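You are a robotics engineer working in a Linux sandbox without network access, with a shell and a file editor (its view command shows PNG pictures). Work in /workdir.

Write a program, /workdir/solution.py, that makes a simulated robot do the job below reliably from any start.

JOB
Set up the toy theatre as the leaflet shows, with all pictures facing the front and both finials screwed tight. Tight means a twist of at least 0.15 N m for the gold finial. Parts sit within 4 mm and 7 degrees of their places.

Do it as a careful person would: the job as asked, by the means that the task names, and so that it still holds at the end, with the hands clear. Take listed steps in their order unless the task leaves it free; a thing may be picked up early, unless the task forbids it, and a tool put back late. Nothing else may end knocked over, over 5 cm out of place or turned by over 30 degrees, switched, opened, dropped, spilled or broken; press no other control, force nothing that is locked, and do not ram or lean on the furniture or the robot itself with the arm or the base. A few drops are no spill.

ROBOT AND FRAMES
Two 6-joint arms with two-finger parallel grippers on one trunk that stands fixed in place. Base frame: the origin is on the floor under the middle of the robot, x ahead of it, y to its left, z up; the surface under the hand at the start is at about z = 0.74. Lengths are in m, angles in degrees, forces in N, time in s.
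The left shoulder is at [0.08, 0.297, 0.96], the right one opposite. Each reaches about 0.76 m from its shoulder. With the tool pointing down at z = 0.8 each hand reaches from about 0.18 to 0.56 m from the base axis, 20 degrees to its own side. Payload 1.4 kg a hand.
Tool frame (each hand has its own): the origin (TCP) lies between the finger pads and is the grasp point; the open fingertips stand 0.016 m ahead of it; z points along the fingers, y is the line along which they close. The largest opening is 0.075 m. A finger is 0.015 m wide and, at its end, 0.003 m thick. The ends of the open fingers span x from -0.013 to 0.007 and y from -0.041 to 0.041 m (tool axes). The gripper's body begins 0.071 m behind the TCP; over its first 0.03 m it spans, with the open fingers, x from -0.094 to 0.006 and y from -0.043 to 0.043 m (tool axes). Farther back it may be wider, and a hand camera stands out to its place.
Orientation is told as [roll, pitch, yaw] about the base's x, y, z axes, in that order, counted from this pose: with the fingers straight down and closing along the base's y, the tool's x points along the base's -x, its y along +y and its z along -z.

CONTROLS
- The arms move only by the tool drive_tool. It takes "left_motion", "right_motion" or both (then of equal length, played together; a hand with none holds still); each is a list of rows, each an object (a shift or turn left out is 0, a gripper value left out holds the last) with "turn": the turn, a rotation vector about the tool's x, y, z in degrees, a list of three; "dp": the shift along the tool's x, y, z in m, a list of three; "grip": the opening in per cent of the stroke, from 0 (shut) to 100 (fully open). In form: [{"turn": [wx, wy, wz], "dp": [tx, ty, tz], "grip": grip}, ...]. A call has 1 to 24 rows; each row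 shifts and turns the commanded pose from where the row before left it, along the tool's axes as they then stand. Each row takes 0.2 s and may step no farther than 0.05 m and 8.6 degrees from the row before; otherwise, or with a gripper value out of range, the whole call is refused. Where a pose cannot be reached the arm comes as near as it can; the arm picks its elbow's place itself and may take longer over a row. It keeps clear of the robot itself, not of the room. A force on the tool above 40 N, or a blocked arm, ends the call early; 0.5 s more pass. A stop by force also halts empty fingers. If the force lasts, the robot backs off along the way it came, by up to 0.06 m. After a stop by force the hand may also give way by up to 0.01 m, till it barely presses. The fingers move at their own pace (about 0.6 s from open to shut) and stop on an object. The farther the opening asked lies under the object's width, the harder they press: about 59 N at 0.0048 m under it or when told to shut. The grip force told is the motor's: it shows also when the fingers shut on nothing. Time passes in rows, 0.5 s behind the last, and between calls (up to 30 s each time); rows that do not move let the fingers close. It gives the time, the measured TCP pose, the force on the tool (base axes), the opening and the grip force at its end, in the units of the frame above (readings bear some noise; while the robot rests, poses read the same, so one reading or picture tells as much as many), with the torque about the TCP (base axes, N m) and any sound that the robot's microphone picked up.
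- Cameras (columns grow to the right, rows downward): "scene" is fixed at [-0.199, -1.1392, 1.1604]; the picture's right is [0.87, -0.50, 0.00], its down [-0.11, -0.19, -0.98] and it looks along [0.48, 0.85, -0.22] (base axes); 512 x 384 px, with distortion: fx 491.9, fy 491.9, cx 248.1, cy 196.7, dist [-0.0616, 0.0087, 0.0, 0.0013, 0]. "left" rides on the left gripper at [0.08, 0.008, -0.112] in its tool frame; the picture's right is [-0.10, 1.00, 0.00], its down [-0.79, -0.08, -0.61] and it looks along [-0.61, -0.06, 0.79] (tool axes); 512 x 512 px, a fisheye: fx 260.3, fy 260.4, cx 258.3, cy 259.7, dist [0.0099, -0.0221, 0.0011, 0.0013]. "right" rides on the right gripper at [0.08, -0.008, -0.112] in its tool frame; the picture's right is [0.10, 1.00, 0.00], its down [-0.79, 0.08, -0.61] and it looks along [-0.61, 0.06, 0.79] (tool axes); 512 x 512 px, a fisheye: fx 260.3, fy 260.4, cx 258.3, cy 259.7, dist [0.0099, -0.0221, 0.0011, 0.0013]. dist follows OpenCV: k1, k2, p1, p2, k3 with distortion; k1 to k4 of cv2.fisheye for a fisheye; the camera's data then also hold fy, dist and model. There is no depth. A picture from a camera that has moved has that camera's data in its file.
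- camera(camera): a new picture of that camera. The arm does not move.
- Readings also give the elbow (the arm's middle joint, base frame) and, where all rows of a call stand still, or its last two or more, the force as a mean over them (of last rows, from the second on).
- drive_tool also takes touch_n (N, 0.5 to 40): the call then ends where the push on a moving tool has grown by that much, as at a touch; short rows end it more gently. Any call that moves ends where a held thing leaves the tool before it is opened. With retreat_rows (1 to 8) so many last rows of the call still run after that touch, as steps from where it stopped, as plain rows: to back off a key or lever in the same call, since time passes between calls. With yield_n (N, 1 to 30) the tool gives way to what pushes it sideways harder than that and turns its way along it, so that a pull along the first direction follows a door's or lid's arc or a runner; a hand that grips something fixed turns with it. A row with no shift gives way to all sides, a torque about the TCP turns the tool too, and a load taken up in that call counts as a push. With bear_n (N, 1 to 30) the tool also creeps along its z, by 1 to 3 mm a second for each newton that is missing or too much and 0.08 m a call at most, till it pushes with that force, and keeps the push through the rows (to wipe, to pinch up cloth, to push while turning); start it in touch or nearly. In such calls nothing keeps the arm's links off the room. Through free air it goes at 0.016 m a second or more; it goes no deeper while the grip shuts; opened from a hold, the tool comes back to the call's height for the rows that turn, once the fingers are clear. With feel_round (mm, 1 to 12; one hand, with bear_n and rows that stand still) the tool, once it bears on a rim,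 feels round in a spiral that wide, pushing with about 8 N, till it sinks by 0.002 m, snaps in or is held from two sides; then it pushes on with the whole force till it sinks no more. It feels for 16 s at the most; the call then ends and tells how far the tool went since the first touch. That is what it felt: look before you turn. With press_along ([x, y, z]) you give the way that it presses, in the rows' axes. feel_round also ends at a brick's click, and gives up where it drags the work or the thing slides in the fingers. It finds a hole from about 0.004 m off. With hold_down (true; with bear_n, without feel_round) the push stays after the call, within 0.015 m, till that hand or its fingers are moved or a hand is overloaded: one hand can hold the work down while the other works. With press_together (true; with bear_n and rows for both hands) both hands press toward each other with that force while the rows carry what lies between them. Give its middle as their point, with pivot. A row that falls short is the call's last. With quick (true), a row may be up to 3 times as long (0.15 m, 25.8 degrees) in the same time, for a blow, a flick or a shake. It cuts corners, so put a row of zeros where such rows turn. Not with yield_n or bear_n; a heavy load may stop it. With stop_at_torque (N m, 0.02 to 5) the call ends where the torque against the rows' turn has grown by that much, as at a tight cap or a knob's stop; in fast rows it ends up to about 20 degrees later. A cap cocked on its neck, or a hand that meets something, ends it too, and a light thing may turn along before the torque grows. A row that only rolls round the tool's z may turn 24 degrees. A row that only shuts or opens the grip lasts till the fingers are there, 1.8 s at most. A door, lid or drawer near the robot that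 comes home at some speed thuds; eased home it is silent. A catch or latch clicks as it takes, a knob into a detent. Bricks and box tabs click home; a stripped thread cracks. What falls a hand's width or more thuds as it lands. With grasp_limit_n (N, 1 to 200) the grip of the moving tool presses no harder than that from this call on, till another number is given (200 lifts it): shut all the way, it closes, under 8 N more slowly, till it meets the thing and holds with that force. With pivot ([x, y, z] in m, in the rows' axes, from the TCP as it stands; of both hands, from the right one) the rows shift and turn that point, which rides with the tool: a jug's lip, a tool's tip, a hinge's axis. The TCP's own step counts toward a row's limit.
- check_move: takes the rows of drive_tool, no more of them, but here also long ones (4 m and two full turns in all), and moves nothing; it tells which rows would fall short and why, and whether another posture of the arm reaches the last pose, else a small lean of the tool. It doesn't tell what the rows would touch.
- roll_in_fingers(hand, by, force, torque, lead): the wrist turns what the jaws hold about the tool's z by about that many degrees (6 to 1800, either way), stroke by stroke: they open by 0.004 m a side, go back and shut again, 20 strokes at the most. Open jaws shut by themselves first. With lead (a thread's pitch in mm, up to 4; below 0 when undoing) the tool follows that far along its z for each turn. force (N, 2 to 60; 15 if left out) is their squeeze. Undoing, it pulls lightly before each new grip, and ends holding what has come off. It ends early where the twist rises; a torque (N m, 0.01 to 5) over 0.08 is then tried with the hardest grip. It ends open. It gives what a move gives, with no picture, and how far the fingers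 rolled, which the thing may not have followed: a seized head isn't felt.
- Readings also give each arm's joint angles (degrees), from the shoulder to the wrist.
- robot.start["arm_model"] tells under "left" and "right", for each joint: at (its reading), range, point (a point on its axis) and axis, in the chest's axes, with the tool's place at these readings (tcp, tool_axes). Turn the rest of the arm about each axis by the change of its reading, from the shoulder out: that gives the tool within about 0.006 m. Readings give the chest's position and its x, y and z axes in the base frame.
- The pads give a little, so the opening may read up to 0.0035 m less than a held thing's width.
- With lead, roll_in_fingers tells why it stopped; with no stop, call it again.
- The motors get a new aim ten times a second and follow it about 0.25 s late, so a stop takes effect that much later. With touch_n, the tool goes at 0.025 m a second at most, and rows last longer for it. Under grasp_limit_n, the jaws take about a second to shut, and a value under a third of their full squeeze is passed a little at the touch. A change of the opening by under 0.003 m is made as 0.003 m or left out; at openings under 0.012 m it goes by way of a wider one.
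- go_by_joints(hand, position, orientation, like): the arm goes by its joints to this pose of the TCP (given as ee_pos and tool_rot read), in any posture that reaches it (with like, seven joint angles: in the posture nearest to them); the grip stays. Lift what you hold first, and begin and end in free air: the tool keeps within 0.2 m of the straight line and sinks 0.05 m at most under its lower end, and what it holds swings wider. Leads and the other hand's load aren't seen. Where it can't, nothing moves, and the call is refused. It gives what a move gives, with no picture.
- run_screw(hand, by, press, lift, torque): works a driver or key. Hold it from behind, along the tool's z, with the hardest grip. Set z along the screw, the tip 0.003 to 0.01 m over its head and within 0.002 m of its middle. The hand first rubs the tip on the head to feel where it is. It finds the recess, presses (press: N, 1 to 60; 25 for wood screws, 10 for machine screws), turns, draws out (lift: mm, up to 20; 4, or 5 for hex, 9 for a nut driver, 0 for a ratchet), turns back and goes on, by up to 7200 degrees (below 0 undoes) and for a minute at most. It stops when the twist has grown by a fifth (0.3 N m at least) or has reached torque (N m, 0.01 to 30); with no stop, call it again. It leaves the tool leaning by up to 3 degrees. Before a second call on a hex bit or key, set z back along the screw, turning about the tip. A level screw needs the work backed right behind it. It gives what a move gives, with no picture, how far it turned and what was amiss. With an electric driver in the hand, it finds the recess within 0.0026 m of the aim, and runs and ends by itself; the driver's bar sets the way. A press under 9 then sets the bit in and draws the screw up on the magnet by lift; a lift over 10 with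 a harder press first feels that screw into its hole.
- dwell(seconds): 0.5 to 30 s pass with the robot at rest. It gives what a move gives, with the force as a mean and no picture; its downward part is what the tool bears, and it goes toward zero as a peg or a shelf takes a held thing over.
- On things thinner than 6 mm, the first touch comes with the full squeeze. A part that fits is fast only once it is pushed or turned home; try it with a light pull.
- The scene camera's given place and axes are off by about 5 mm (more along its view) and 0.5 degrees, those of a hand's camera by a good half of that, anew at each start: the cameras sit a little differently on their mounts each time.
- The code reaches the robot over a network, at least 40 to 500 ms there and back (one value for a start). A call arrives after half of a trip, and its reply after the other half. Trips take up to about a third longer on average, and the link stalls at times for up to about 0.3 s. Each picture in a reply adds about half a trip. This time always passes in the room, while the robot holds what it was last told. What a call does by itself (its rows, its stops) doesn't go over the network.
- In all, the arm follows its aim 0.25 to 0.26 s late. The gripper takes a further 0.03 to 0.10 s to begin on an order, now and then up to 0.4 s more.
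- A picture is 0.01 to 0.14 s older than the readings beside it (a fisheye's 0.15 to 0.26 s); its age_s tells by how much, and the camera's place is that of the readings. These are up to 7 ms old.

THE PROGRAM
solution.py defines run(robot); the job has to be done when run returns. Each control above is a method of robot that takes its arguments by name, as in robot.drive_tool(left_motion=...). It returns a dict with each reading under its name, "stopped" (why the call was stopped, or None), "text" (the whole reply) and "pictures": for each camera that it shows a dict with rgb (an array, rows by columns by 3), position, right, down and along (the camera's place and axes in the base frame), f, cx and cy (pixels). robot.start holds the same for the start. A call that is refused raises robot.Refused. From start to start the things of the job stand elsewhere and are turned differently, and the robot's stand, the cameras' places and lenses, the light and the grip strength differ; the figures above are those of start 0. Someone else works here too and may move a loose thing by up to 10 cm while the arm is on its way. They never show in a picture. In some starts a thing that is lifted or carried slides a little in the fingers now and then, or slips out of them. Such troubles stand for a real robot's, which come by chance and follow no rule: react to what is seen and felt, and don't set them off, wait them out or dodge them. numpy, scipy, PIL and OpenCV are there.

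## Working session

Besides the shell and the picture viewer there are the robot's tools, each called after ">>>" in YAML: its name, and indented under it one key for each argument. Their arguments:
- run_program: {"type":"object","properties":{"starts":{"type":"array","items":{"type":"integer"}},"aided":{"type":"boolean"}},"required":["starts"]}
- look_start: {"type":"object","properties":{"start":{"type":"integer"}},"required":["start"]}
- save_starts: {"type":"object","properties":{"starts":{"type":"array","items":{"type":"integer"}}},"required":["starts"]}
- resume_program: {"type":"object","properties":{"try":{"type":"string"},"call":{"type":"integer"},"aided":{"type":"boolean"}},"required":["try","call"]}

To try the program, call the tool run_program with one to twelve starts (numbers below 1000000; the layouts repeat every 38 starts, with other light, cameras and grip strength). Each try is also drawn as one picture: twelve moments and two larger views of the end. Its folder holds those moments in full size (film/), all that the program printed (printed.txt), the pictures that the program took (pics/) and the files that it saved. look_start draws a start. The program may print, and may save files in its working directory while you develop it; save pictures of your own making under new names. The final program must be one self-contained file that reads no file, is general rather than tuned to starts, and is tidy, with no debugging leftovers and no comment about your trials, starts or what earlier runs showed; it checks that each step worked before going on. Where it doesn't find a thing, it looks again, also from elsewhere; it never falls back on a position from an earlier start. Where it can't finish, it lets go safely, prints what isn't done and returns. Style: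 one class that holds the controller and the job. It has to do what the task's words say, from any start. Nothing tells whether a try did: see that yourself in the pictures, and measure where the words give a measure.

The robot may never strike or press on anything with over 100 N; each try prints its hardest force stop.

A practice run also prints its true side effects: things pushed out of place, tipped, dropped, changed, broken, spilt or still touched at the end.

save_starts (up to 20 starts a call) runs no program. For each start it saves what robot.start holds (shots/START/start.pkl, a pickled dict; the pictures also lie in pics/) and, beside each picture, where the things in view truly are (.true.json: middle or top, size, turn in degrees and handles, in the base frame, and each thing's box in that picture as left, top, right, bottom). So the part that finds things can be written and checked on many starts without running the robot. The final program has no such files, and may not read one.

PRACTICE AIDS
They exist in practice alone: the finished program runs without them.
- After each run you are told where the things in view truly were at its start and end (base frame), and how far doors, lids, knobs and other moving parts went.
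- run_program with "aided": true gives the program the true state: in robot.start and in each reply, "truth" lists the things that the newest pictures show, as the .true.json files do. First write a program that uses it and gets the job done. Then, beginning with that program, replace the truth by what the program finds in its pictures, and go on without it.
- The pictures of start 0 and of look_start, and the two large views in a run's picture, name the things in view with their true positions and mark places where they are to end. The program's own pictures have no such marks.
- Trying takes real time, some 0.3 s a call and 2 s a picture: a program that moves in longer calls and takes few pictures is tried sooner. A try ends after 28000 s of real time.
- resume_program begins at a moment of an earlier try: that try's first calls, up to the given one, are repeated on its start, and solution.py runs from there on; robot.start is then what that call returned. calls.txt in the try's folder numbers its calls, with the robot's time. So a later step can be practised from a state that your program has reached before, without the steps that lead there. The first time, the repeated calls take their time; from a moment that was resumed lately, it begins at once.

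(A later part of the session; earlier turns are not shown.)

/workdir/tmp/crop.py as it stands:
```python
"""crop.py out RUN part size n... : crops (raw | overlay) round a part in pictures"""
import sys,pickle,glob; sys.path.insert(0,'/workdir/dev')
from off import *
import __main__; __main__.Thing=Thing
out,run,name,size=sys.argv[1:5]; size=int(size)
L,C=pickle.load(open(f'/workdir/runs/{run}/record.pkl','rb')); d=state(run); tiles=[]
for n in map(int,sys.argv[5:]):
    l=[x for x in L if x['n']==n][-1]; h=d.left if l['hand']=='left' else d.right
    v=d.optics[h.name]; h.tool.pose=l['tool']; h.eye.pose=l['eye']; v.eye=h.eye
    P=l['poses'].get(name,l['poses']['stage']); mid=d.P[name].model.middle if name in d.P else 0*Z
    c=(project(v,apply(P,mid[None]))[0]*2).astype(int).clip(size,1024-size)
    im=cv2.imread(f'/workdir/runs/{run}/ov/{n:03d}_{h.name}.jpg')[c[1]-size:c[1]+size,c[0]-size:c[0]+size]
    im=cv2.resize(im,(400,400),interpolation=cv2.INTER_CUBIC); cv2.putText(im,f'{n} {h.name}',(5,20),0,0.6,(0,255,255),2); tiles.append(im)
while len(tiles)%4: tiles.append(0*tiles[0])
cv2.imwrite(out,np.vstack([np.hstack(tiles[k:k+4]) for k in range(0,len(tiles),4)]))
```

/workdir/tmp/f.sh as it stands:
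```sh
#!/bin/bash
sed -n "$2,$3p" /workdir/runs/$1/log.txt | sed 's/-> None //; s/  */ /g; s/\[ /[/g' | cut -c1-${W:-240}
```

>>> run_program:
  starts: [120,129,147,126,142,114,115,117,121,122,123,125]

```text
start 120: the program ran to its end; ended at 1385 s after 791 calls; force stops 0; side effects: none; picture: runs/036_start120/film.png
truly, at the start (base frame, m): flower bank cutout middle [0.333, 0.12, 0.765], turned -90.0 degrees; creature cutout middle [0.387, 0.119, 0.796], turned -90.0 degrees; oak tree cutout middle [0.443, 0.17, 0.804], turned -90.0 degrees; pine tree cutout middle [0.443, 0.07, 0.8], turned -90.0 degrees; tower cutout middle [0.44, -0.415, 0.81], turned -90.0 degrees; mountain cutout middle [0.501, 0.12, 0.791], turned -90.0 degrees; night sky cutout middle [0.559, 0.12, 0.815], turned -90.0 degrees; left curtain post middle [0.58, -0.165, 0.754], turned -2.0 degrees; right curtain post middle [0.371, -0.487, 0.754], turned 100.0 degrees; theatre arch middle [0.445, -0.3, 0.774], turned -180.0 degrees; gold finial middle [0.35, -0.365, 0.759], turned -90.0 degrees; gold finial middle [0.35, -0.445, 0.759], turned -90.0 degrees; theatre parts board middle [0.445, -0.13, 0.752], turned -90.0 degrees; theatre stage middle [0.47, -0.13, 0.755], turned -90.0 degrees; folded red t-shirt middle [0.6, -0.664, 0.771], turned -89.0 degrees
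truly, at the end (base frame, m): flower bank cutout middle [0.42, -0.13, 0.772], turned -90.0 degrees; creature cutout middle [0.444, -0.134, 0.804], turned -90.0 degrees; oak tree cutout middle [0.469, -0.072, 0.811], turned -90.0 degrees; pine tree cutout middle [0.468, -0.202, 0.807], turned -90.0 degrees; tower cutout middle [0.492, -0.172, 0.817], turned -90.0 degrees; mountain cutout middle [0.516, -0.13, 0.799], turned -90.0 degrees; night sky cutout middle [0.54, -0.13, 0.823], turned -90.0 degrees; left curtain post middle [0.4, -0.043, 0.835], turned -93.0 degrees; right curtain post middle [0.401, -0.217, 0.834], turned -93.0 degrees; theatre arch middle [0.398, -0.13, 0.908], turned -90.0 degrees; gold finial middle [0.4, -0.23, 0.921], turned 53.0 degrees; gold finial middle [0.4, -0.03, 0.921], turned -30.0 degrees; theatre parts board middle [0.445, -0.13, 0.752], turned -90.0 degrees; theatre stage middle [0.47, -0.13, 0.755], turned -90.0 degrees
The theatre is set up.
real 2652s

start 129: the program ran to its end; ended at 1387 s after 707 calls; force stops 0; side effects: none; picture: runs/036_start129/film.png
truly, at the start (base frame, m): flower bank cutout middle [0.333, 0.22, 0.765], turned -90.0 degrees; creature cutout middle [0.387, 0.219, 0.796], turned -90.0 degrees; oak tree cutout middle [0.443, 0.27, 0.804], turned -90.0 degrees; pine tree cutout middle [0.443, 0.17, 0.8], turned -90.0 degrees; tower cutout middle [0.445, -0.315, 0.81], turned -90.0 degrees; mountain cutout middle [0.501, 0.22, 0.791], turned -90.0 degrees; night sky cutout middle [0.559, 0.22, 0.815], turned -90.0 degrees; left curtain post middle [0.303, -0.153, 0.754], turned -61.0 degrees; right curtain post middle [0.466, -0.402, 0.77], turned -138.0 degrees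; theatre arch middle [0.445, -0.2, 0.774], turned 180.0 degrees; gold finial middle [0.35, -0.265, 0.759], turned -90.0 degrees; gold finial middle [0.364, -0.343, 0.759], turned -176.0 degrees; folded red t-shirt middle [0.6, -0.565, 0.771], turned -89.0 degrees; folded red t-shirt middle [0.61, -0.561, 0.75], turned -91.0 degrees
truly, at the end (base frame, m): flower bank cutout middle [0.421, -0.03, 0.772], turned -90.0 degrees; creature cutout middle [0.445, -0.033, 0.804], turned -91.0 degrees; oak tree cutout middle [0.469, 0.028, 0.811], turned -90.0 degrees; pine tree cutout middle [0.468, -0.102, 0.807], turned -90.0 degrees; tower cutout middle [0.492, -0.072, 0.817], turned -90.0 degrees; mountain cutout middle [0.517, -0.03, 0.799], turned -90.0 degrees; night sky cutout middle [0.541, -0.03, 0.823], turned -90.0 degrees; left curtain post middle [0.4, 0.057, 0.834], turned -94.0 degrees; right curtain post middle [0.401, -0.117, 0.834], turned -93.0 degrees; theatre arch middle [0.399, -0.03, 0.908], turned -90.0 degrees; gold finial middle [0.4, -0.13, 0.921], turned -74.0 degrees; gold finial middle [0.401, 0.07, 0.921], turned -38.0 degrees; folded red t-shirt middle [0.6, -0.565, 0.771], turned -89.0 degrees; theatre stage middle [0.471, -0.03, 0.755], turned -90.0 degrees; theatre parts board middle [0.445, -0.03, 0.752], turned -90.0 degrees; folded red t-shirt middle [0.61, -0.561, 0.75], turned -91.0 degrees
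The theatre is set up.
real 2768s

start 147: the program ran to its end; ended at 1253 s after 612 calls; force stops 0; side effects: none; picture: runs/036_start147/film.png
truly, at the start (base frame, m): flower bank cutout middle [0.283, 0.27, 0.765], turned -90.0 degrees; creature cutout middle [0.337, 0.269, 0.796], turned -90.0 degrees; oak tree cutout middle [0.393, 0.32, 0.804], turned -90.0 degrees; pine tree cutout middle [0.393, 0.22, 0.8], turned -90.0 degrees; tower cutout middle [0.39, -0.265, 0.81], turned -90.0 degrees; mountain cutout middle [0.451, 0.27, 0.791], turned -90.0 degrees; night sky cutout middle [0.509, 0.27, 0.815], turned -90.0 degrees; left curtain post middle [0.566, -0.287, 0.753], turned -114.0 degrees; right curtain post middle [0.51, -0.237, 0.77], turned -98.0 degrees; theatre arch middle [0.395, -0.15, 0.774], turned -180.0 degrees; gold finial middle [0.3, -0.215, 0.759], turned -90.0 degrees; gold finial middle [0.301, -0.295, 0.759], turned -90.0 degrees; folded red t-shirt middle [0.55, -0.514, 0.771], turned -89.0 degrees; folded red t-shirt middle [0.56, -0.51, 0.75], turned -91.0 degrees; theatre parts board middle [0.395, 0.02, 0.752], turned -90.0 degrees; theatre stage middle [0.42, 0.02, 0.755], turned -90.0 degrees
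truly, at the end (base frame, m): flower bank cutout middle [0.371, 0.021, 0.772], turned -91.0 degrees; creature cutout middle [0.394, 0.018, 0.804], turned -90.0 degrees; oak tree cutout middle [0.422, 0.079, 0.811], turned -90.0 degrees; pine tree cutout middle [0.418, -0.051, 0.807], turned -91.0 degrees; tower cutout middle [0.442, -0.022, 0.817], turned -90.0 degrees; mountain cutout middle [0.466, 0.02, 0.799], turned -90.0 degrees; night sky cutout middle [0.491, 0.02, 0.823], turned -90.0 degrees; left curtain post middle [0.35, 0.108, 0.835], turned -94.0 degrees; right curtain post middle [0.351, -0.066, 0.835], turned -93.0 degrees; theatre arch middle [0.348, 0.021, 0.909], turned -90.0 degrees; gold finial middle [0.351, 0.121, 0.921], turned -19.0 degrees; gold finial middle [0.35, -0.079, 0.921], turned 15.0 degrees; folded red t-shirt middle [0.55, -0.514, 0.771], turned -89.0 degrees; folded red t-shirt middle [0.56, -0.51, 0.75], turned -91.0 degrees; theatre parts board middle [0.395, 0.02, 0.752], turned -90.0 degrees; theatre stage middle [0.421, 0.02, 0.755], turned -90.0 degrees
The theatre is set up.
real 2544s

start 126: the program ran to its end; ended at 1625 s after 1022 calls; force stops 0; side effects: none; picture: runs/036_start126/film.png
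truly, at the start (base frame, m): flower bank cutout middle [0.383, 0.27, 0.765], turned -90.0 degrees; creature cutout middle [0.437, 0.269, 0.796], turned -90.0 degrees; oak tree cutout middle [0.493, 0.32, 0.804], turned -90.0 degrees; pine tree cutout middle [0.493, 0.22, 0.8], turned -90.0 degrees; tower cutout middle [0.49, -0.265, 0.81], turned -90.0 degrees; mountain cutout middle [0.551, 0.27, 0.791], turned -90.0 degrees; night sky cutout middle [0.609, 0.27, 0.815], turned -90.0 degrees; left curtain post middle [0.595, -0.223, 0.829], turned -90.0 degrees; right curtain post middle [0.5, -0.341, 0.767], turned 103.0 degrees; theatre arch middle [0.495, -0.15, 0.774], turned -180.0 degrees; gold finial middle [0.4, -0.215, 0.759], turned -90.0 degrees; gold finial middle [0.4, -0.295, 0.759], turned -90.0 degrees; theatre parts board middle [0.495, 0.02, 0.752], turned -90.0 degrees; theatre stage middle [0.52, 0.02, 0.755], turned -90.0 degrees; folded red t-shirt middle [0.65, -0.515, 0.771], turned -89.0 degrees; folded red t-shirt middle [0.66, -0.511, 0.75], turned -91.0 degrees
truly, at the end (base frame, m): flower bank cutout middle [0.472, 0.011, 0.772], turned -91.0 degrees; creature cutout middle [0.496, 0.007, 0.804], turned -91.0 degrees; oak tree cutout middle [0.523, 0.068, 0.811], turned -91.0 degrees; pine tree cutout middle [0.518, -0.062, 0.807], turned -91.0 degrees; tower cutout middle [0.543, -0.033, 0.817], turned -92.0 degrees; mountain cutout middle [0.568, 0.009, 0.799], turned -91.0 degrees; night sky cutout middle [0.592, 0.008, 0.823], turned -91.0 degrees; left curtain post middle [0.453, 0.098, 0.834], turned -95.0 degrees; right curtain post middle [0.463, -0.089, 0.834], turned 176.0 degrees; theatre arch middle [0.45, 0.011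, 0.908], turned -91.0 degrees; gold finial middle [0.45, -0.088, 0.921], turned 33.0 degrees; gold finial middle [0.454, 0.111, 0.921], turned 41.0 degrees
setback: the night sky doesn't go in
setback: the right post isn't seen where it should be
The theatre is set up.
real 3464s

start 142: the program ran to its end; ended at 1295 s after 741 calls; force stops 0; side effects: none; picture: runs/036_start142/film.png
truly, at the start (base frame, m): flower bank cutout middle [0.283, 0.27, 0.765], turned -90.0 degrees; creature cutout middle [0.337, 0.269, 0.796], turned -90.0 degrees; oak tree cutout middle [0.393, 0.32, 0.804], turned -90.0 degrees; pine tree cutout middle [0.393, 0.22, 0.8], turned -90.0 degrees; tower cutout middle [0.39, -0.265, 0.81], turned -90.0 degrees; mountain cutout middle [0.451, 0.27, 0.791], turned -90.0 degrees; night sky cutout middle [0.509, 0.27, 0.815], turned -90.0 degrees; left curtain post middle [0.56, -0.3, 0.753], turned -140.0 degrees; right curtain post middle [0.31, -0.348, 0.754], turned 137.0 degrees; theatre arch middle [0.395, -0.15, 0.774], turned -180.0 degrees; gold finial middle [0.3, -0.215, 0.759], turned -90.0 degrees; gold finial middle [0.305, -0.267, 0.759], turned 77.0 degrees; theatre parts board middle [0.395, 0.02, 0.752], turned -90.0 degrees; theatre stage middle [0.42, 0.02, 0.755], turned -90.0 degrees
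truly, at the end (base frame, m): flower bank cutout middle [0.369, 0.022, 0.772], turned -91.0 degrees; creature cutout middle [0.393, 0.019, 0.804], turned -91.0 degrees; oak tree cutout middle [0.418, 0.079, 0.811], turned -91.0 degrees; pine tree cutout middle [0.416, -0.05, 0.807], turned -91.0 degrees; tower cutout middle [0.441, -0.021, 0.817], turned -91.0 degrees; mountain cutout middle [0.466, 0.02, 0.799], turned -91.0 degrees; night sky cutout middle [0.489, 0.02, 0.823], turned -91.0 degrees; left curtain post middle [0.35, 0.109, 0.835], turned -94.0 degrees; right curtain post middle [0.348, -0.065, 0.835], turned -94.0 degrees; theatre arch middle [0.347, 0.022, 0.908], turned -91.0 degrees; gold finial middle [0.351, 0.122, 0.921], turned -93.0 degrees; gold finial middle [0.347, -0.078, 0.921], turned -180.0 degrees; folded red t-shirt middle [0.55, -0.514, 0.771], turned -89.0 degrees; folded red t-shirt middle [0.56, -0.51, 0.75], turned -91.0 degrees; theatre parts board middle [0.395, 0.02, 0.752], turned -90.0 degrees; theatre stage middle [0.42, 0.021, 0.755], turned -91.0 degrees
The theatre is set up.
real 2727s

start 114: the program ran to its end; ended at 1594 s after 892 calls; force stops 0; side effects: none; picture: runs/036_start114/film.png
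truly, at the start (base frame, m): flower bank cutout middle [0.383, 0.27, 0.765], turned -90.0 degrees; creature cutout middle [0.437, 0.269, 0.796], turned -90.0 degrees; oak tree cutout middle [0.493, 0.32, 0.804], turned -90.0 degrees; pine tree cutout middle [0.493, 0.22, 0.8], turned -90.0 degrees; tower cutout middle [0.49, -0.265, 0.81], turned -90.0 degrees; mountain cutout middle [0.551, 0.27, 0.791], turned -90.0 degrees; night sky cutout middle [0.609, 0.27, 0.815], turned -90.0 degrees; left curtain post middle [0.645, -0.363, 0.752], turned 99.0 degrees; right curtain post middle [0.399, -0.337, 0.754], turned 103.0 degrees; theatre arch middle [0.495, -0.15, 0.774], turned -180.0 degrees; gold finial middle [0.399, -0.111, 0.759], turned -3.0 degrees; gold finial middle [0.4, -0.295, 0.759], turned -90.0 degrees; folded red t-shirt middle [0.65, -0.514, 0.771], turned -89.0 degrees; theatre parts board middle [0.495, 0.02, 0.752], turned -90.0 degrees; theatre stage middle [0.52, 0.02, 0.755], turned -90.0 degrees; folded red t-shirt middle [0.66, -0.51, 0.75], turned -91.0 degrees
truly, at the end (base frame, m): flower bank cutout middle [0.472, 0.012, 0.772], turned -90.0 degrees; creature cutout middle [0.496, 0.009, 0.804], turned -90.0 degrees; oak tree cutout middle [0.524, 0.069, 0.811], turned -90.0 degrees; pine tree cutout middle [0.52, -0.06, 0.807], turned -91.0 degrees; tower cutout middle [0.545, -0.031, 0.817], turned -90.0 degrees; mountain cutout middle [0.568, 0.011, 0.799], turned -90.0 degrees; night sky cutout middle [0.592, 0.012, 0.823], turned -90.0 degrees; left curtain post middle [0.452, 0.099, 0.835], turned -93.0 degrees; right curtain post middle [0.452, -0.075, 0.834], turned -93.0 degrees; theatre arch middle [0.45, 0.012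, 0.909], turned -90.0 degrees; gold finial middle [0.452, -0.088, 0.921], turned 157.0 degrees; gold finial middle [0.453, 0.111, 0.921], turned 62.0 degrees
setback: the left finial doesn't go in
The theatre is set up.
real 3261s

start 115: the program ran to its end; ended at 1714 s after 790 calls; force stops 0; side effects: none; picture: runs/036_start115/film.png
truly, at the start (base frame, m): flower bank cutout middle [0.333, 0.27, 0.765], turned -90.0 degrees; creature cutout middle [0.387, 0.269, 0.796], turned -90.0 degrees; oak tree cutout middle [0.443, 0.32, 0.804], turned -90.0 degrees; pine tree cutout middle [0.443, 0.22, 0.8], turned -90.0 degrees; tower cutout middle [0.44, -0.265, 0.81], turned -90.0 degrees; mountain cutout middle [0.501, 0.27, 0.791], turned -90.0 degrees; night sky cutout middle [0.559, 0.27, 0.815], turned -90.0 degrees; left curtain post middle [0.309, -0.066, 0.754], turned -154.0 degrees; right curtain post middle [0.293, -0.332, 0.754], turned 38.0 degrees; theatre arch middle [0.445, -0.15, 0.774], turned 180.0 degrees; gold finial middle [0.365, -0.227, 0.759], turned -169.0 degrees; gold finial middle [0.35, -0.295, 0.759], turned -90.0 degrees; theatre parts board middle [0.445, 0.02, 0.752], turned -90.0 degrees; theatre stage middle [0.47, 0.02, 0.755], turned -90.0 degrees
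truly, at the end (base frame, m): flower bank cutout middle [0.421, 0.021, 0.772], turned -91.0 degrees; creature cutout middle [0.445, 0.017, 0.804], turned -91.0 degrees; oak tree cutout middle [0.469, 0.078, 0.811], turned -91.0 degrees; pine tree cutout middle [0.468, -0.052, 0.807], turned -91.0 degrees; tower cutout middle [0.493, -0.022, 0.817], turned -90.0 degrees; mountain cutout middle [0.517, 0.02, 0.799], turned -91.0 degrees; night sky cutout middle [0.541, 0.02, 0.823], turned -91.0 degrees; left curtain post middle [0.401, 0.108, 0.835], turned -93.0 degrees; right curtain post middle [0.4, -0.066, 0.835], turned -93.0 degrees; theatre arch middle [0.397, 0.021, 0.909], turned -90.0 degrees; gold finial middle [0.398, -0.079, 0.921], turned -162.0 degrees; gold finial middle [0.4, 0.121, 0.921], turned -20.0 degrees; folded red t-shirt middle [0.6, -0.515, 0.771], turned -89.0 degrees; folded red t-shirt middle [0.61, -0.511, 0.75], turned -91.0 degrees; theatre parts board middle [0.445, 0.02, 0.752], turned -90.0 degrees; theatre stage middle [0.471, 0.02, 0.755], turned -91.0 degrees
The theatre is set up.
real 3246s

start 117: the program ran to its end; ended at 1472 s after 776 calls; force stops 0; side effects: none; picture: runs/036_start117/film.png
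truly, at the start (base frame, m): flower bank cutout middle [0.333, 0.22, 0.765], turned -90.0 degrees; creature cutout middle [0.387, 0.219, 0.796], turned -90.0 degrees; oak tree cutout middle [0.443, 0.27, 0.804], turned -90.0 degrees; pine tree cutout middle [0.443, 0.17, 0.8], turned -90.0 degrees; tower cutout middle [0.44, -0.315, 0.81], turned -90.0 degrees; mountain cutout middle [0.501, 0.22, 0.791], turned -90.0 degrees; night sky cutout middle [0.559, 0.22, 0.815], turned -90.0 degrees; left curtain post middle [0.321, -0.074, 0.754], turned 0.0 degrees; right curtain post middle [0.347, -0.44, 0.752], turned -134.0 degrees; theatre arch middle [0.445, -0.2, 0.774], turned -180.0 degrees; gold finial middle [0.35, -0.265, 0.759], turned -90.0 degrees; gold finial middle [0.35, -0.345, 0.759], turned -90.0 degrees; theatre parts board middle [0.445, -0.03, 0.752], turned -90.0 degrees; theatre stage middle [0.47, -0.03, 0.755], turned -90.0 degrees
truly, at the end (base frame, m): flower bank cutout middle [0.42, -0.03, 0.772], turned -91.0 degrees; creature cutout middle [0.444, -0.034, 0.804], turned -90.0 degrees; oak tree cutout middle [0.469, 0.028, 0.811], turned -91.0 degrees; pine tree cutout middle [0.468, -0.102, 0.807], turned -90.0 degrees; tower cutout middle [0.492, -0.078, 0.82], turned -90.0 degrees; mountain cutout middle [0.516, -0.031, 0.799], turned -90.0 degrees; night sky cutout middle [0.54, -0.031, 0.823], turned -90.0 degrees; left curtain post middle [0.4, 0.057, 0.835], turned -93.0 degrees; right curtain post middle [0.4, -0.116, 0.835], turned -93.0 degrees; theatre arch middle [0.397, -0.03, 0.909], turned -90.0 degrees; gold finial middle [0.4, 0.07, 0.921], turned 48.0 degrees; gold finial middle [0.398, -0.129, 0.921], turned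 -57.0 degrees; folded red t-shirt middle [0.6, -0.564, 0.771], turned -89.0 degrees; theatre stage middle [0.47, -0.03, 0.755], turned -90.0 degrees; theatre parts board middle [0.445, -0.03, 0.752], turned -90.0 degrees; folded red t-shirt middle [0.61, -0.56, 0.75], turned -91.0 degrees
setback: the left hand finds no free way
The theatre is set up.
real 2856s

start 121: the program ran to its end; ended at 1293 s after 743 calls; force stops 0; side effects: none; picture: runs/036_start121/film.png
truly, at the start (base frame, m): flower bank cutout middle [0.233, 0.27, 0.765], turned -90.0 degrees; creature cutout middle [0.287, 0.269, 0.796], turned -90.0 degrees; oak tree cutout middle [0.343, 0.32, 0.804], turned -90.0 degrees; pine tree cutout middle [0.343, 0.22, 0.8], turned -90.0 degrees; tower cutout middle [0.34, -0.265, 0.81], turned -90.0 degrees; mountain cutout middle [0.401, 0.27, 0.791], turned -90.0 degrees; night sky cutout middle [0.459, 0.27, 0.815], turned -90.0 degrees; left curtain post middle [0.445, -0.223, 0.829], turned -91.0 degrees; right curtain post middle [0.42, -0.23, 0.778], turned 73.0 degrees; theatre arch middle [0.345, -0.15, 0.774], turned -180.0 degrees; gold finial middle [0.267, -0.209, 0.759], turned 176.0 degrees; gold finial middle [0.252, -0.262, 0.759], turned 26.0 degrees; folded red t-shirt middle [0.5, -0.515, 0.771], turned -89.0 degrees; folded red t-shirt middle [0.51, -0.511, 0.75], turned -91.0 degrees; theatre parts board middle [0.345, 0.02, 0.752], turned -90.0 degrees; theatre stage middle [0.37, 0.02, 0.755], turned -90.0 degrees
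truly, at the end (base frame, m): flower bank cutout middle [0.321, 0.02, 0.772], turned -90.0 degrees; creature cutout middle [0.344, 0.017, 0.804], turned -90.0 degrees; oak tree cutout middle [0.369, 0.078, 0.811], turned -91.0 degrees; pine tree cutout middle [0.368, -0.052, 0.807], turned -91.0 degrees; tower cutout middle [0.392, -0.023, 0.817], turned -90.0 degrees; mountain cutout middle [0.417, 0.02, 0.799], turned -90.0 degrees; night sky cutout middle [0.436, 0.02, 0.823], turned -90.0 degrees; left curtain post middle [0.3, 0.107, 0.834], turned -94.0 degrees; right curtain post middle [0.301, -0.067, 0.834], turned -93.0 degrees; theatre arch middle [0.298, 0.02, 0.908], turned -90.0 degrees; gold finial middle [0.301, 0.12, 0.921], turned -33.0 degrees; gold finial middle [0.3, -0.08, 0.921], turned 119.0 degrees; folded red t-shirt middle [0.5, -0.515, 0.771], turned -89.0 degrees; folded red t-shirt middle [0.51, -0.511, 0.75], turned -91.0 degrees; theatre parts board middle [0.345, 0.02, 0.752], turned -90.0 degrees; theatre stage middle [0.371, 0.02, 0.755], turned -90.0 degrees
The theatre is set up.
real 2688s

start 122: the program ran to its end; ended at 1325 s after 633 calls; force stops 0; side effects: none; picture: runs/036_start122/film.png
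truly, at the start (base frame, m): flower bank cutout middle [0.333, 0.17, 0.765], turned -90.0 degrees; creature cutout middle [0.387, 0.169, 0.796], turned -90.0 degrees; oak tree cutout middle [0.443, 0.22, 0.804], turned -90.0 degrees; pine tree cutout middle [0.443, 0.12, 0.8], turned -90.0 degrees; tower cutout middle [0.44, -0.365, 0.81], turned -90.0 degrees; mountain cutout middle [0.501, 0.17, 0.791], turned -90.0 degrees; night sky cutout middle [0.559, 0.17, 0.815], turned -90.0 degrees; left curtain post middle [0.545, -0.323, 0.829], turned -90.0 degrees; right curtain post middle [0.391, -0.354, 0.754], turned -2.0 degrees; theatre arch middle [0.445, -0.25, 0.774], turned 180.0 degrees; gold finial middle [0.35, -0.315, 0.759], turned -90.0 degrees; gold finial middle [0.339, -0.41, 0.759], turned 102.0 degrees; theatre parts board middle [0.445, -0.08, 0.752], turned -90.0 degrees; theatre stage middle [0.47, -0.08, 0.755], turned -90.0 degrees
truly, at the end (base frame, m): flower bank cutout middle [0.421, -0.08, 0.772], turned -90.0 degrees; creature cutout middle [0.444, -0.083, 0.804], turned -91.0 degrees; oak tree cutout middle [0.469, -0.022, 0.811], turned -90.0 degrees; pine tree cutout middle [0.468, -0.152, 0.807], turned -90.0 degrees; tower cutout middle [0.492, -0.122, 0.817], turned -90.0 degrees; mountain cutout middle [0.517, -0.08, 0.799], turned -90.0 degrees; night sky cutout middle [0.545, -0.081, 0.823], turned -90.0 degrees; left curtain post middle [0.4, 0.007, 0.835], turned -93.0 degrees; right curtain post middle [0.401, -0.167, 0.834], turned -93.0 degrees; theatre arch middle [0.398, -0.08, 0.908], turned -90.0 degrees; gold finial middle [0.401, 0.02, 0.921], turned -83.0 degrees; gold finial middle [0.4, -0.18, 0.921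], turned -77.0 degrees; theatre stage middle [0.47, -0.08, 0.755], turned -90.0 degrees; theatre parts board middle [0.445, -0.08, 0.752], turned -90.0 degrees
The theatre is set up.
real 2602s

start 123: the program ran to its end; ended at 1492 s after 834 calls; force stops 0; side effects: none; picture: runs/036_start123/film.png
truly, at the start (base frame, m): flower bank cutout middle [0.333, 0.27, 0.765], turned -90.0 degrees; creature cutout middle [0.387, 0.269, 0.796], turned -90.0 degrees; oak tree cutout middle [0.443, 0.32, 0.804], turned -90.0 degrees; pine tree cutout middle [0.443, 0.22, 0.8], turned -90.0 degrees; tower cutout middle [0.44, -0.265, 0.81], turned -90.0 degrees; mountain cutout middle [0.501, 0.27, 0.791], turned -90.0 degrees; night sky cutout middle [0.559, 0.27, 0.815], turned -90.0 degrees; left curtain post middle [0.544, -0.223, 0.829], turned -93.0 degrees; right curtain post middle [0.52, -0.271, 0.754], turned 120.0 degrees; theatre arch middle [0.445, -0.15, 0.774], turned 180.0 degrees; gold finial middle [0.35, -0.215, 0.759], turned -90.0 degrees; gold finial middle [0.35, -0.295, 0.759], turned -90.0 degrees; theatre parts board middle [0.445, 0.02, 0.752], turned -90.0 degrees; theatre stage middle [0.47, 0.02, 0.755], turned -90.0 degrees; folded red t-shirt middle [0.6, -0.515, 0.771], turned -89.0 degrees; folded red t-shirt middle [0.61, -0.511, 0.75], turned -91.0 degrees
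truly, at the end (base frame, m): flower bank cutout middle [0.42, 0.015, 0.772], turned -90.0 degrees; creature cutout middle [0.444, 0.011, 0.804], turned -90.0 degrees; oak tree cutout middle [0.465, 0.073, 0.811], turned -90.0 degrees; pine tree cutout middle [0.468, -0.057, 0.807], turned -90.0 degrees; tower cutout middle [0.492, -0.028, 0.817], turned -90.0 degrees; mountain cutout middle [0.516, 0.014, 0.799], turned -90.0 degrees; night sky cutout middle [0.54, 0.014, 0.823], turned -90.0 degrees; left curtain post middle [0.4, 0.102, 0.834], turned -94.0 degrees; right curtain post middle [0.401, -0.072, 0.834], turned -93.0 degrees; theatre arch middle [0.398, 0.014, 0.908], turned -90.0 degrees; gold finial middle [0.401, 0.115, 0.921], turned -13.0 degrees; gold finial middle [0.4, -0.085, 0.921], turned 49.0 degrees; folded red t-shirt middle [0.6, -0.515, 0.771], turned -89.0 degrees; folded red t-shirt middle [0.61, -0.511, 0.75], turned -91.0 degrees; theatre parts board middle [0.445, 0.015, 0.752], turned -90.0 degrees
setback: stopped in row 6 (right hand): the held thing left the tool; the commanded pose is now the measured one
The theatre is set up.
real 3068s

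start 125: the program ran to its end; ended at 702 s after 333 calls; force stops 0; side effects: none; picture: runs/036_start125/film.png
truly, at the start (base frame, m): flower bank cutout middle [0.283, 0.22, 0.765], turned -90.0 degrees; creature cutout middle [0.337, 0.219, 0.796], turned -90.0 degrees; oak tree cutout middle [0.393, 0.27, 0.804], turned -90.0 degrees; pine tree cutout middle [0.393, 0.17, 0.8], turned -90.0 degrees; tower cutout middle [0.39, -0.315, 0.81], turned -90.0 degrees; mountain cutout middle [0.451, 0.22, 0.791], turned -90.0 degrees; night sky cutout middle [0.509, 0.22, 0.815], turned -90.0 degrees; left curtain post middle [0.581, -0.238, 0.748], turned 170.0 degrees; right curtain post middle [0.485, -0.389, 0.754], turned 85.0 degrees; theatre arch middle [0.395, -0.2, 0.774], turned 180.0 degrees; gold finial middle [0.318, -0.24, 0.759], turned 111.0 degrees; gold finial middle [0.328, -0.3, 0.759], turned 93.0 degrees; theatre parts board middle [0.395, -0.03, 0.752], turned -90.0 degrees; theatre stage middle [0.42, -0.03, 0.755], turned -90.0 degrees
truly, at the end (base frame, m): flower bank cutout middle [0.37, -0.03, 0.772], turned -90.0 degrees; creature cutout middle [0.394, -0.033, 0.804], turned -90.0 degrees; oak tree cutout middle [0.418, 0.028, 0.811], turned -91.0 degrees; pine tree cutout middle [0.418, -0.102, 0.807], turned -90.0 degrees; tower cutout middle [0.442, -0.072, 0.817], turned -90.0 degrees; mountain cutout middle [0.466, -0.03, 0.799], turned -90.0 degrees; night sky cutout middle [0.49, -0.03, 0.823], turned -90.0 degrees; left curtain post middle [0.581, -0.238, 0.748], turned 170.0 degrees; right curtain post middle [0.35, -0.117, 0.834], turned -88.0 degrees; theatre arch middle [0.395,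 -0.2, 0.774], turned -180.0 degrees; gold finial middle [0.318, -0.24, 0.759], turned 111.0 degrees; gold finial middle [0.328, -0.3, 0.759], turned 93.0 degrees; folded red t-shirt middle [0.55, -0.565, 0.771], turned -89.0 degrees; folded red t-shirt middle [0.56, -0.561, 0.75], turned -91.0 degrees; theatre stage middle [0.42, -0.03, 0.755], turned -90.0 degrees; theatre parts board middle [0.395, -0.03, 0.752], turned -90.0 degrees
setback: no hand can take the left post to its place
setback: no hand can take the left post to its place
setback: no hand can take the left post to its place
setback: no hand can take the left post to its place
setback: no hand can take the left post to its place
giving up
Not done: left post, arch, right finial, left finial
real 1827s
```

```bash
cd /workdir
grep -n '!!\|== checkpoint\|locate\|plan right post' runs/036_start126/log.txt | cut -c1-230
```

```text
32:  #10 locate 4 views 331s left post [  75.4 -243.2   65.4] right post [ -20.6 -360.2    4.3] arch [ -25.1 -170.7   10.3] right finial [-120.3 -235.9   -3.7] left finial [-119.9 -315.1   -3.2]
34:== checkpoint 10 step t=25.3
38:== checkpoint 10 flower bank t=25.3
93:== checkpoint 43 creature t=97.8
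144:== checkpoint 73 pine tree t=137.5
207:== checkpoint 114 oak tree t=191.0
259:== checkpoint 147 tower t=237.1
402:== checkpoint 268 mountain t=374.7
463:== checkpoint 307 night sky t=434.4
543:          #347 locate 4 views 101s left post [  57.  -243.6   65.3] right post [ -20.9 -373.     3.4] arch [ -53.5 -186.6   10. ] right finial [-137.7 -265.6   -4.5] left finial [-125.8 -343.6   -3.6]
675:#461 !! peck: the night sky doesn't go in
676:== checkpoint 461 RECOVER t=661.4
713:#482 plan right post 3.4 r16 l16 1s
714:== checkpoint 482 left post t=686.0
772:== checkpoint 519 right post t=734.7
774:  #519 plan right post 3.4 r16 l16 2s
800:#541 !! hand_over: the right post isn't seen where it should be
801:== checkpoint 541 RECOVER t=767.9
805:  #543 plan right post 4.1 r16 l6 1s
858:== checkpoint 582 arch t=829.8
952:== checkpoint 653 right finial t=906.4
1107:== checkpoint 808 left finial t=1216.0
1303:== checkpoint 982 step t=1561.5
1347:== checkpoint 1016 step t=1608.8
1369:== checkpoint 1022 end t=1624.9
```

```bash
cd /workdir && W=210 tmp/f.sh 036_start126 772 858; W=260 tmp/f.sh 036_start126 1347 1369
```

```text
== checkpoint 519 right post t=734.7
#519 > install right post
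 #519 plan right post 3.4 r16 l16 2s
 #519 > take right post thing
 #520 < set_opening right 0.03 1.9s F[0.1 0.6 -0.1] w30.1
 #521 < travel right [438.6 -339.9 807.7] -> True 2.7s F[3.3 0.1 -1.7] w30.1 err[-0.6 1.7 -1. 0.3 -0.2 -0.2]
 #522 align ok 0.1s [(407, 0.62)] {'stage': (114, 0.97), 'right post': (171, 0.16)} r[-2.6 3.8 -0.9 -0.2 -0.3 -0. ] pt[-0. -3.7 0.2 -2.2 0. 0.1]
 #523 align ok 0.2s [(355, 0.5)] {'stage': (117, 0.97), 'right post': (124, 0.07)} r[0.1 0.1 0.4 0.1 0. 0. ] st[0.4 1. 0. 0. 0. 0. ] pt[-3. 2.4 -3.5 4.8 0.5 -3.1]
 seen 0.84 col 0.36 sh 0.46
 #524 < move right [439.6 -337.8 760.5] 2.8s F[0.2 2.6 6.6] w30.1 err[-0.7 -1.2 7.9 -0.5 0.5 0.4]
 #525 align ok 0.1s [(295, 0.78)] {'stage': (37, 0.95), 'right post': (136, 0.64)} r[1.1 -1.1 -0.7 -0.2 0.1 -0.2] pt[-1.2 2.5 -0.6 0.7 0.6 -0.7]
 seen 0.71 col 0.24 sh 0.64
 #526 < move right [439.5 -340.2 760.6] 3.0s F[-0.8 3.1 6.4] w30.1 err[-1.4 0.5 9.1 -1.2 0.8 0.5]
 #527 < set_opening right 0 2.4s F[-0.3 1.6 5.1] w15.4
 #527 < take 16.2s 
 #528 < move right [439.2 -340.4 808.3] 4.4s F[-0.1 0.8 -0.6] w15.4 err[-0.6 -0.9 -1.4 0. 0.3 -0.2]
 #528 > hand_over right post right thing
 #529 < travel right [329.7 12. 969.8] -> True 7.2s F[0.9 1.1 -2.4] w15.0 err[1.2 -1.2 -2.3 -0.1 0.5 -0.2]
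 #530 < set_opening left 0.036 1.1s F[0.3 0.2 1.1] w35.8
 #531 < travel left [340.7 176. 955.3] -> True 7.4s F[-1.6 -0.7 1.2] w35.8 err[-1. 0.4 -0.1 0.4 -0.8 -0.1]
 #533 align ok 0.3s [(1181, 0.79), (596, 0.86)] {'stage': (463, 0.94), 'right post': (310, 0.22)} l[-0. 0.3 -0.6 0.1 0.2 0.8] r[0.6 -1.1 0.3 0.2 0.2 -0.3] st[-0.8 -0.8 0. 0. 0. -0. ] pt[-0.2 -0.2 1.3 0.4 1.4 0.
 seen 0.87 col 0.19 sh 0.45
 #534 < move left [328.9 153.2 955.5] 3.1s F[1.2 1. -0.5] w35.8 err[-0.5 0.4 0.2 0.1 -0. -0.2]
 #536 align ok 0.6s [(1173, 0.82), (581, 0.89)] {'stage': (508, 0.94), 'right post': (303, 0.46)} l[0.6 -0.6 -0.3 0.2 0.1 0. ] r[0.1 0.4 -0.2 0.1 -0. 0. ] pt[0.5 -0.1 -0.3 -0.1 -0.2 0.2]
 seen 0.90 col 0.17 sh 0.46
 #537 < move left [328.1 124.3 946.7] 3.1s F[-0.7 2.4 -1.3] w35.8 err[4.6 4.9 2.8 -0.1 -0.8 1.2]
 #539 align ok 0.3s [(1120, 0.82), (609, 0.88)] {'stage': (503, 0.94), 'right post': (258, 0.37)} l[-0. -1.1 -0.9 0.3 0.1 -0. ] r[0.9 -0.6 -0.1 0.2 0.2 -0.2] pt[0.2 -0. -0. -0.1 -0.1 -0. ]
 #541 align ok 0.3s [(1115, 0.82), (611, 0.88)] {'stage': (510, 0.95), 'right post': (257, 0.37)} l[-0. 0.1 0.1 -0. -0. 0. ] r[0. 0.1 -0. 0. -0. 0. ] pt[0.1 -0. 0. -0. -0. -0. ]
#541 !! hand_over: the right post isn't seen where it should be
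== checkpoint 541 RECOVER t=767.9
#542 < move left [338. 151.8 969.7] 3.4s F[-0.6 -2.2 0.2] w35.8 err[-0.5 -0.3 -1.2 0.1 0.3 -0.4]
#543 < move right [331.2 6.5 998.5] 2.3s F[0.1 -0.7 -1.1] w15.0 err[-0.3 0.2 -3.4 -0.2 0.4 0.3]
#543 > install right post
 #543 plan right post 4.1 r16 l6 1s
 #543 > hand_over right post right thing
 #544 < travel right [384.8 -79.6 838.2] -> True 7.3s F[0.7 -0.2 0.7] w15.0 err[0.8 0.7 1.4 -0.3 0.1 -0.2]
 #545 < set_opening left 0.026 1.0s F[-0.3 -0.2 0.9] w25.9
 #547 < travel left [306.7 41.3 960.8] -> True 9.0s F[0.4 -0.3 -0.9] w25.9 err[-1. 0.3 -0. 0.1 0.4 0. ]
 #549 align ok 0.3s [(613, 0.71), (586, 0.85)] {'stage': (334, 0.94), 'right post': (309, 0.48)} l[1.7 -1.5 -0.8 0.1 0.2 -0.4] r[-1.6 0.9 0.3 -0.1 0. -0. ] st[0.3 -0.2 0. 0. 0. 0. ] pt[0.5 0. -0.1 0.2 -0.4 0.1]
 seen 0.92 col 0.26 sh 0.48
 #550 < move left [307.6 26.2 948.6] 2.1s F[0.2 0.4 1.3] w25.9 err[0. 0.3 -0.2 0.4 0.1 -0. ]
 #552 align ok 0.2s [(627, 0.72), (579, 0.84)] {'stage': (328, 0.96), 'right post': (327, 0.46)} l[0.3 0.5 -0.5 -0.1 0. 0.3] r[0.1 -0.1 -0.2 0.1 0. 0. ] pt[-0.1 -0. -0.2 -0. 0. 0.1]
 seen 0.95 col 0.27 sh 0.46
 #553 < move left [312.9 1.9 931.4] 2.6s F[0. 0.5 -0.4] w25.9 err[-0.5 0.5 -1.2 0.3 0.1 -0.3]
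 #555 align ok 0.2s [(631, 0.66), (583, 0.84)] {'stage': (330, 0.94), 'right post': (336, 0.39)} l[0.5 -0.1 -0.4 0. 0.1 -0. ] r[-0. 0.1 0. 0. 0. 0. ] pt[-0. 0. 0.1 0.1 0.1 0.1]
 #557 align ok 0.3s [(631, 0.67), (581, 0.85)] {'stage': (330, 0.94), 'right post': (335, 0.41)} l[0. 0. -0.1 0. -0. 0. ] r[-0. 0. 0. 0. 0. 0.] pt[-0.1 0. 0.1 0.1 0.1 0. ]
 seen 0.93 col 0.27 sh 0.41
 #558 < set_opening left 0 2.2s F[-1.1 1.2 -0.6] w4.2
 #559 < set_opening right 0.036 1.1s F[0.2 0.4 0.7] w35.8
 #560 < move right [382.8 -119.4 868.1] 2.8s F[-0.5 0.3 -1.5] w35.8 err[1.4 -0.4 0.2 -0. -0.4 0.2]
 #560 < hand_over 37.2s 
 #560 > insert right post left
 #560 > park right
 #561 < travel right [270. -360. 970.] -> True 5.4s F[-1.5 0.4 -2.4] w35.8 err[0. 1.1 -2.4 0.4 0.3 0.5]
 #561 < park -> True 5.4s 
 #562 < travel left [407.7 -98.2 959.8] -> True 5.1s F[-3. 3.5 -1.6] w4.2 err[-1.3 1.1 -0. -0.2 0.1 -0.2]
 #563 align ok 0.3s [(818, 0.76)] {'stage': (227, 0.88), 'right post': (233, 0.33)} l[-0.2 1.2 0.4 -0.3 -0.1 0.3] pt[-0. 0.6 -0.1 0.2 0. 1.9]
 #564 align ok 0.2s [(799, 0.75)] {'stage': (216, 0.9), 'right post': (232, 0.32)} l[0. -0.2 0. -0. -0. -0.1] st[0.3 0.1 0. 0. 0. -0.1] pt[-0.7 1.6 -0.1 0.6 0.3 2.4]
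 #564 > stand_by right post left array
 #565 < set_opening right 0 1.5s F[0.7 0.5 -0.4] w0.0
 #565 > aim right array 0.19 0.6109 [[0.3 -0. 1. ]] [[array,array]]
 #566 < travel right [380.8 -180.8 896. ] -> True 3.2s F[0.7 -0.5 0. ] w0.0 err[0.1 -2.7 2. -0.4 -0.4 0.1]
 #566 < aim -> True 3.6s 
 #566 < stand_by -> [left,right] 5.1s 
 #568 align ok 0.3s [(771, 0.75), (1219, 0.8)] {'stage': (541, 0.9), 'right post': (495, 0.53)} l[0.4 -0.1 -0.1 -0.1 -0.1 -0.1] r[1.2 0.1 -1.6 -0.1 -0.3 0.2] st[-0.5 0.2 0. 0. 0. -0.1] pt[-0.2 1. 0.3 0.1 -0. 2.
 seen 0.94 col 0.34 sh 0.53 miss [-0.2 2.1 42.1 0.3 2.1 42.1] tilt [0.1 -0.2 2.8]
 #568 > peck right post left [left,right]
 #569 < move left [407.9 -98.1 936.4] 0.004 2.5s F[2.1 -2. -0.1] w4.2 err[-1.8 0.7 -1.7 0.2 0.6 0.1]
 #571 align ok 0.3s [(778, 0.71), (1210, 0.8)] {'stage': (519, 0.89), 'right post': (499, 0.52)} l[0.8 -2.2 0.5 -0. 0. 0.1] r[0.3 0.1 -0.1 -0. -0. -0. ] st[-0.4 0.1 0. 0. 0. 0. ] pt[-0.1 0.1 0.1 -0. 0. 0.1]
 seen 0.93 col 0.31 sh 0.52 miss [-4.7 1. 16.6 -4.7 1. 16.5] tilt [0.4 0.5 0.1]
 #572 < move left [407.6 -98.2 925.8] 0.002 3.6s F[3.8 -5.6 2. ] w4.2 err[0.8 0.8 1.8 -0.1 0. 0.1]
 #574 align ok 0.3s [(813, 0.72), (1208, 0.79)] {'stage': (528, 0.89), 'right post': (492, 0.47)} l[0.4 -0.6 0.1 -0. 0. 0. ] r[0.1 0. -0. -0. -0. -0. ] pt[0.1 0.1 0.1 0.1 -0. -0.6]
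 seen 0.92 col 0.33 sh 0.47 miss [0.3 0.5 10. 0.2 0.5 10. ] tilt [0.1 0. -0.5]
 #574 > press_home right post left [left,right]
 #575 < move left [407.5 -98.1 913.2] 0.002 8.2s F[-0.1 0.4 0.1] w4.2 err[1.7 -0.9 3.5 -0.4 -0.3 0.2]
 #577 align ok 0.4s [(799, 0.7), (1187, 0.8)] {'stage': (495, 0.9), 'right post': (477, 0.47)} l[-0.6 0.7 -0.3 -0.1 -0.1 -0. ] r[0.1 0. 0. -0. -0. -0. ] pt[-2.7 3.1 0. 1.1 1. 0.1]
 seen 0.94 col 0.33 sh 0.47 miss [0.4 0.6 0.1 0.5 0.6 0. ] tilt [0.6 0.6 0.4]
 #577 < press_home -> True 10.5s 
 #577 < peck 20.7s 
 #577 < insert -> [left,right] 41.4s 
 #578 < move left [407.5 -98. 917.1] 0.002 4.8s F[4.2 -4.6 1.1] w4.2 err[1.1 0.8 0.9 -0.1 -0.1 0.1]
 #579 < set_opening left 0.015 1.7s F[1. -0.7 0.3] w15.4
 #580 < move left [397.3 -89.6 955.1] 2.3s F[-0.6 1. -0.5] w15.4 err[0.7 0.9 -1.3 0. 0.1 -0.1]
 #582 align ok 0.4s [(831, 0.76), (1211, 0.8)] {'stage': (509, 0.9), 'right post': (489, 0.55)} l[0.4 1.5 0.3 -0.2 0.1 -0.1] r[0.1 0. 0. -0. -0. -0. ] pt[-0.4 0.1 -0.5 -0. -0.5 0.3]
 seen 0.94 col 0.36 sh 0.55 miss [0.9 0.4 0.5 1. 0.4 0.5] tilt [-0.1 -0.5 0.5]
#582 < install 90.7s 
== checkpoint 582 arch t=829.8
== checkpoint 1016 step t=1608.8
#1016 > inspect
 #1016 > face_stage 0.5236
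 #1016 > aim left array 0.32 0.5236 []
 #1017 < travel left [524.5 134.9 968.5] -> True 1.4s F[-7.9 0. -3.4] w0.0 err[2.2 2. -1.2 0.4 -0.3 0.2]
 #1017 < aim -> True 2.1s 
 #1017 > aim right array 0.32 0.5236 [[0.5 0.3 1. ]]
 #1018 < travel right [491.8 -102.9 967.6] -> True 2.7s F[1.5 1.2 1.1] w0.0 err[2. 0.8 1.7 -0.6 -0.3 0.7]
 #1018 < aim -> True 5.6s 
 #1018 < face_stage -> [left,right] 7.7s 
 #1020 align ok 1.1s [(1940, 0.8), (1833, 0.81)] {'stage': (456, 0.91), 'flower bank': (153, 0.81), 'creature': (233, 0.82), 'pine tree': (207, 0.71), 'oak tree': (255, 0.77), 'tower': (275, 0.73), 'mountain': (375, 0.9), 'night sky': (427, 0.78), 'left post':
#1020 < inspect 10.1s 
#1020 > stand_down
 #1020 > return_board
 #1020 < return_board 0.0s 
 #1020 > park left
 #1021 < travel left [270. 360. 970.] -> True 2.9s F[3.4 0.8 0.5] w0.0 err[2.1 -1.9 -1.8 -0.1 0.1 -0.4]
 #1021 < park -> True 2.9s 
 #1021 > park right
 #1022 < travel right [270. -360. 970.] -> True 2.4s F[2.7 -0.1 -0.5] w0.0 err[5.4 0.1 -0.1 -0.1 -0.2 0.8]
 #1022 < park -> True 2.4s 
#1022 < stand_down 5.3s 
== checkpoint 1022 end t=1624.9
```

```bash
cd /workdir && python tmp/crop.py tmp/a.png 036_start126 "right post" 220 522 523 525 532 533 548 549 567 568 582 1019 1020
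```

```text
(no output)
```

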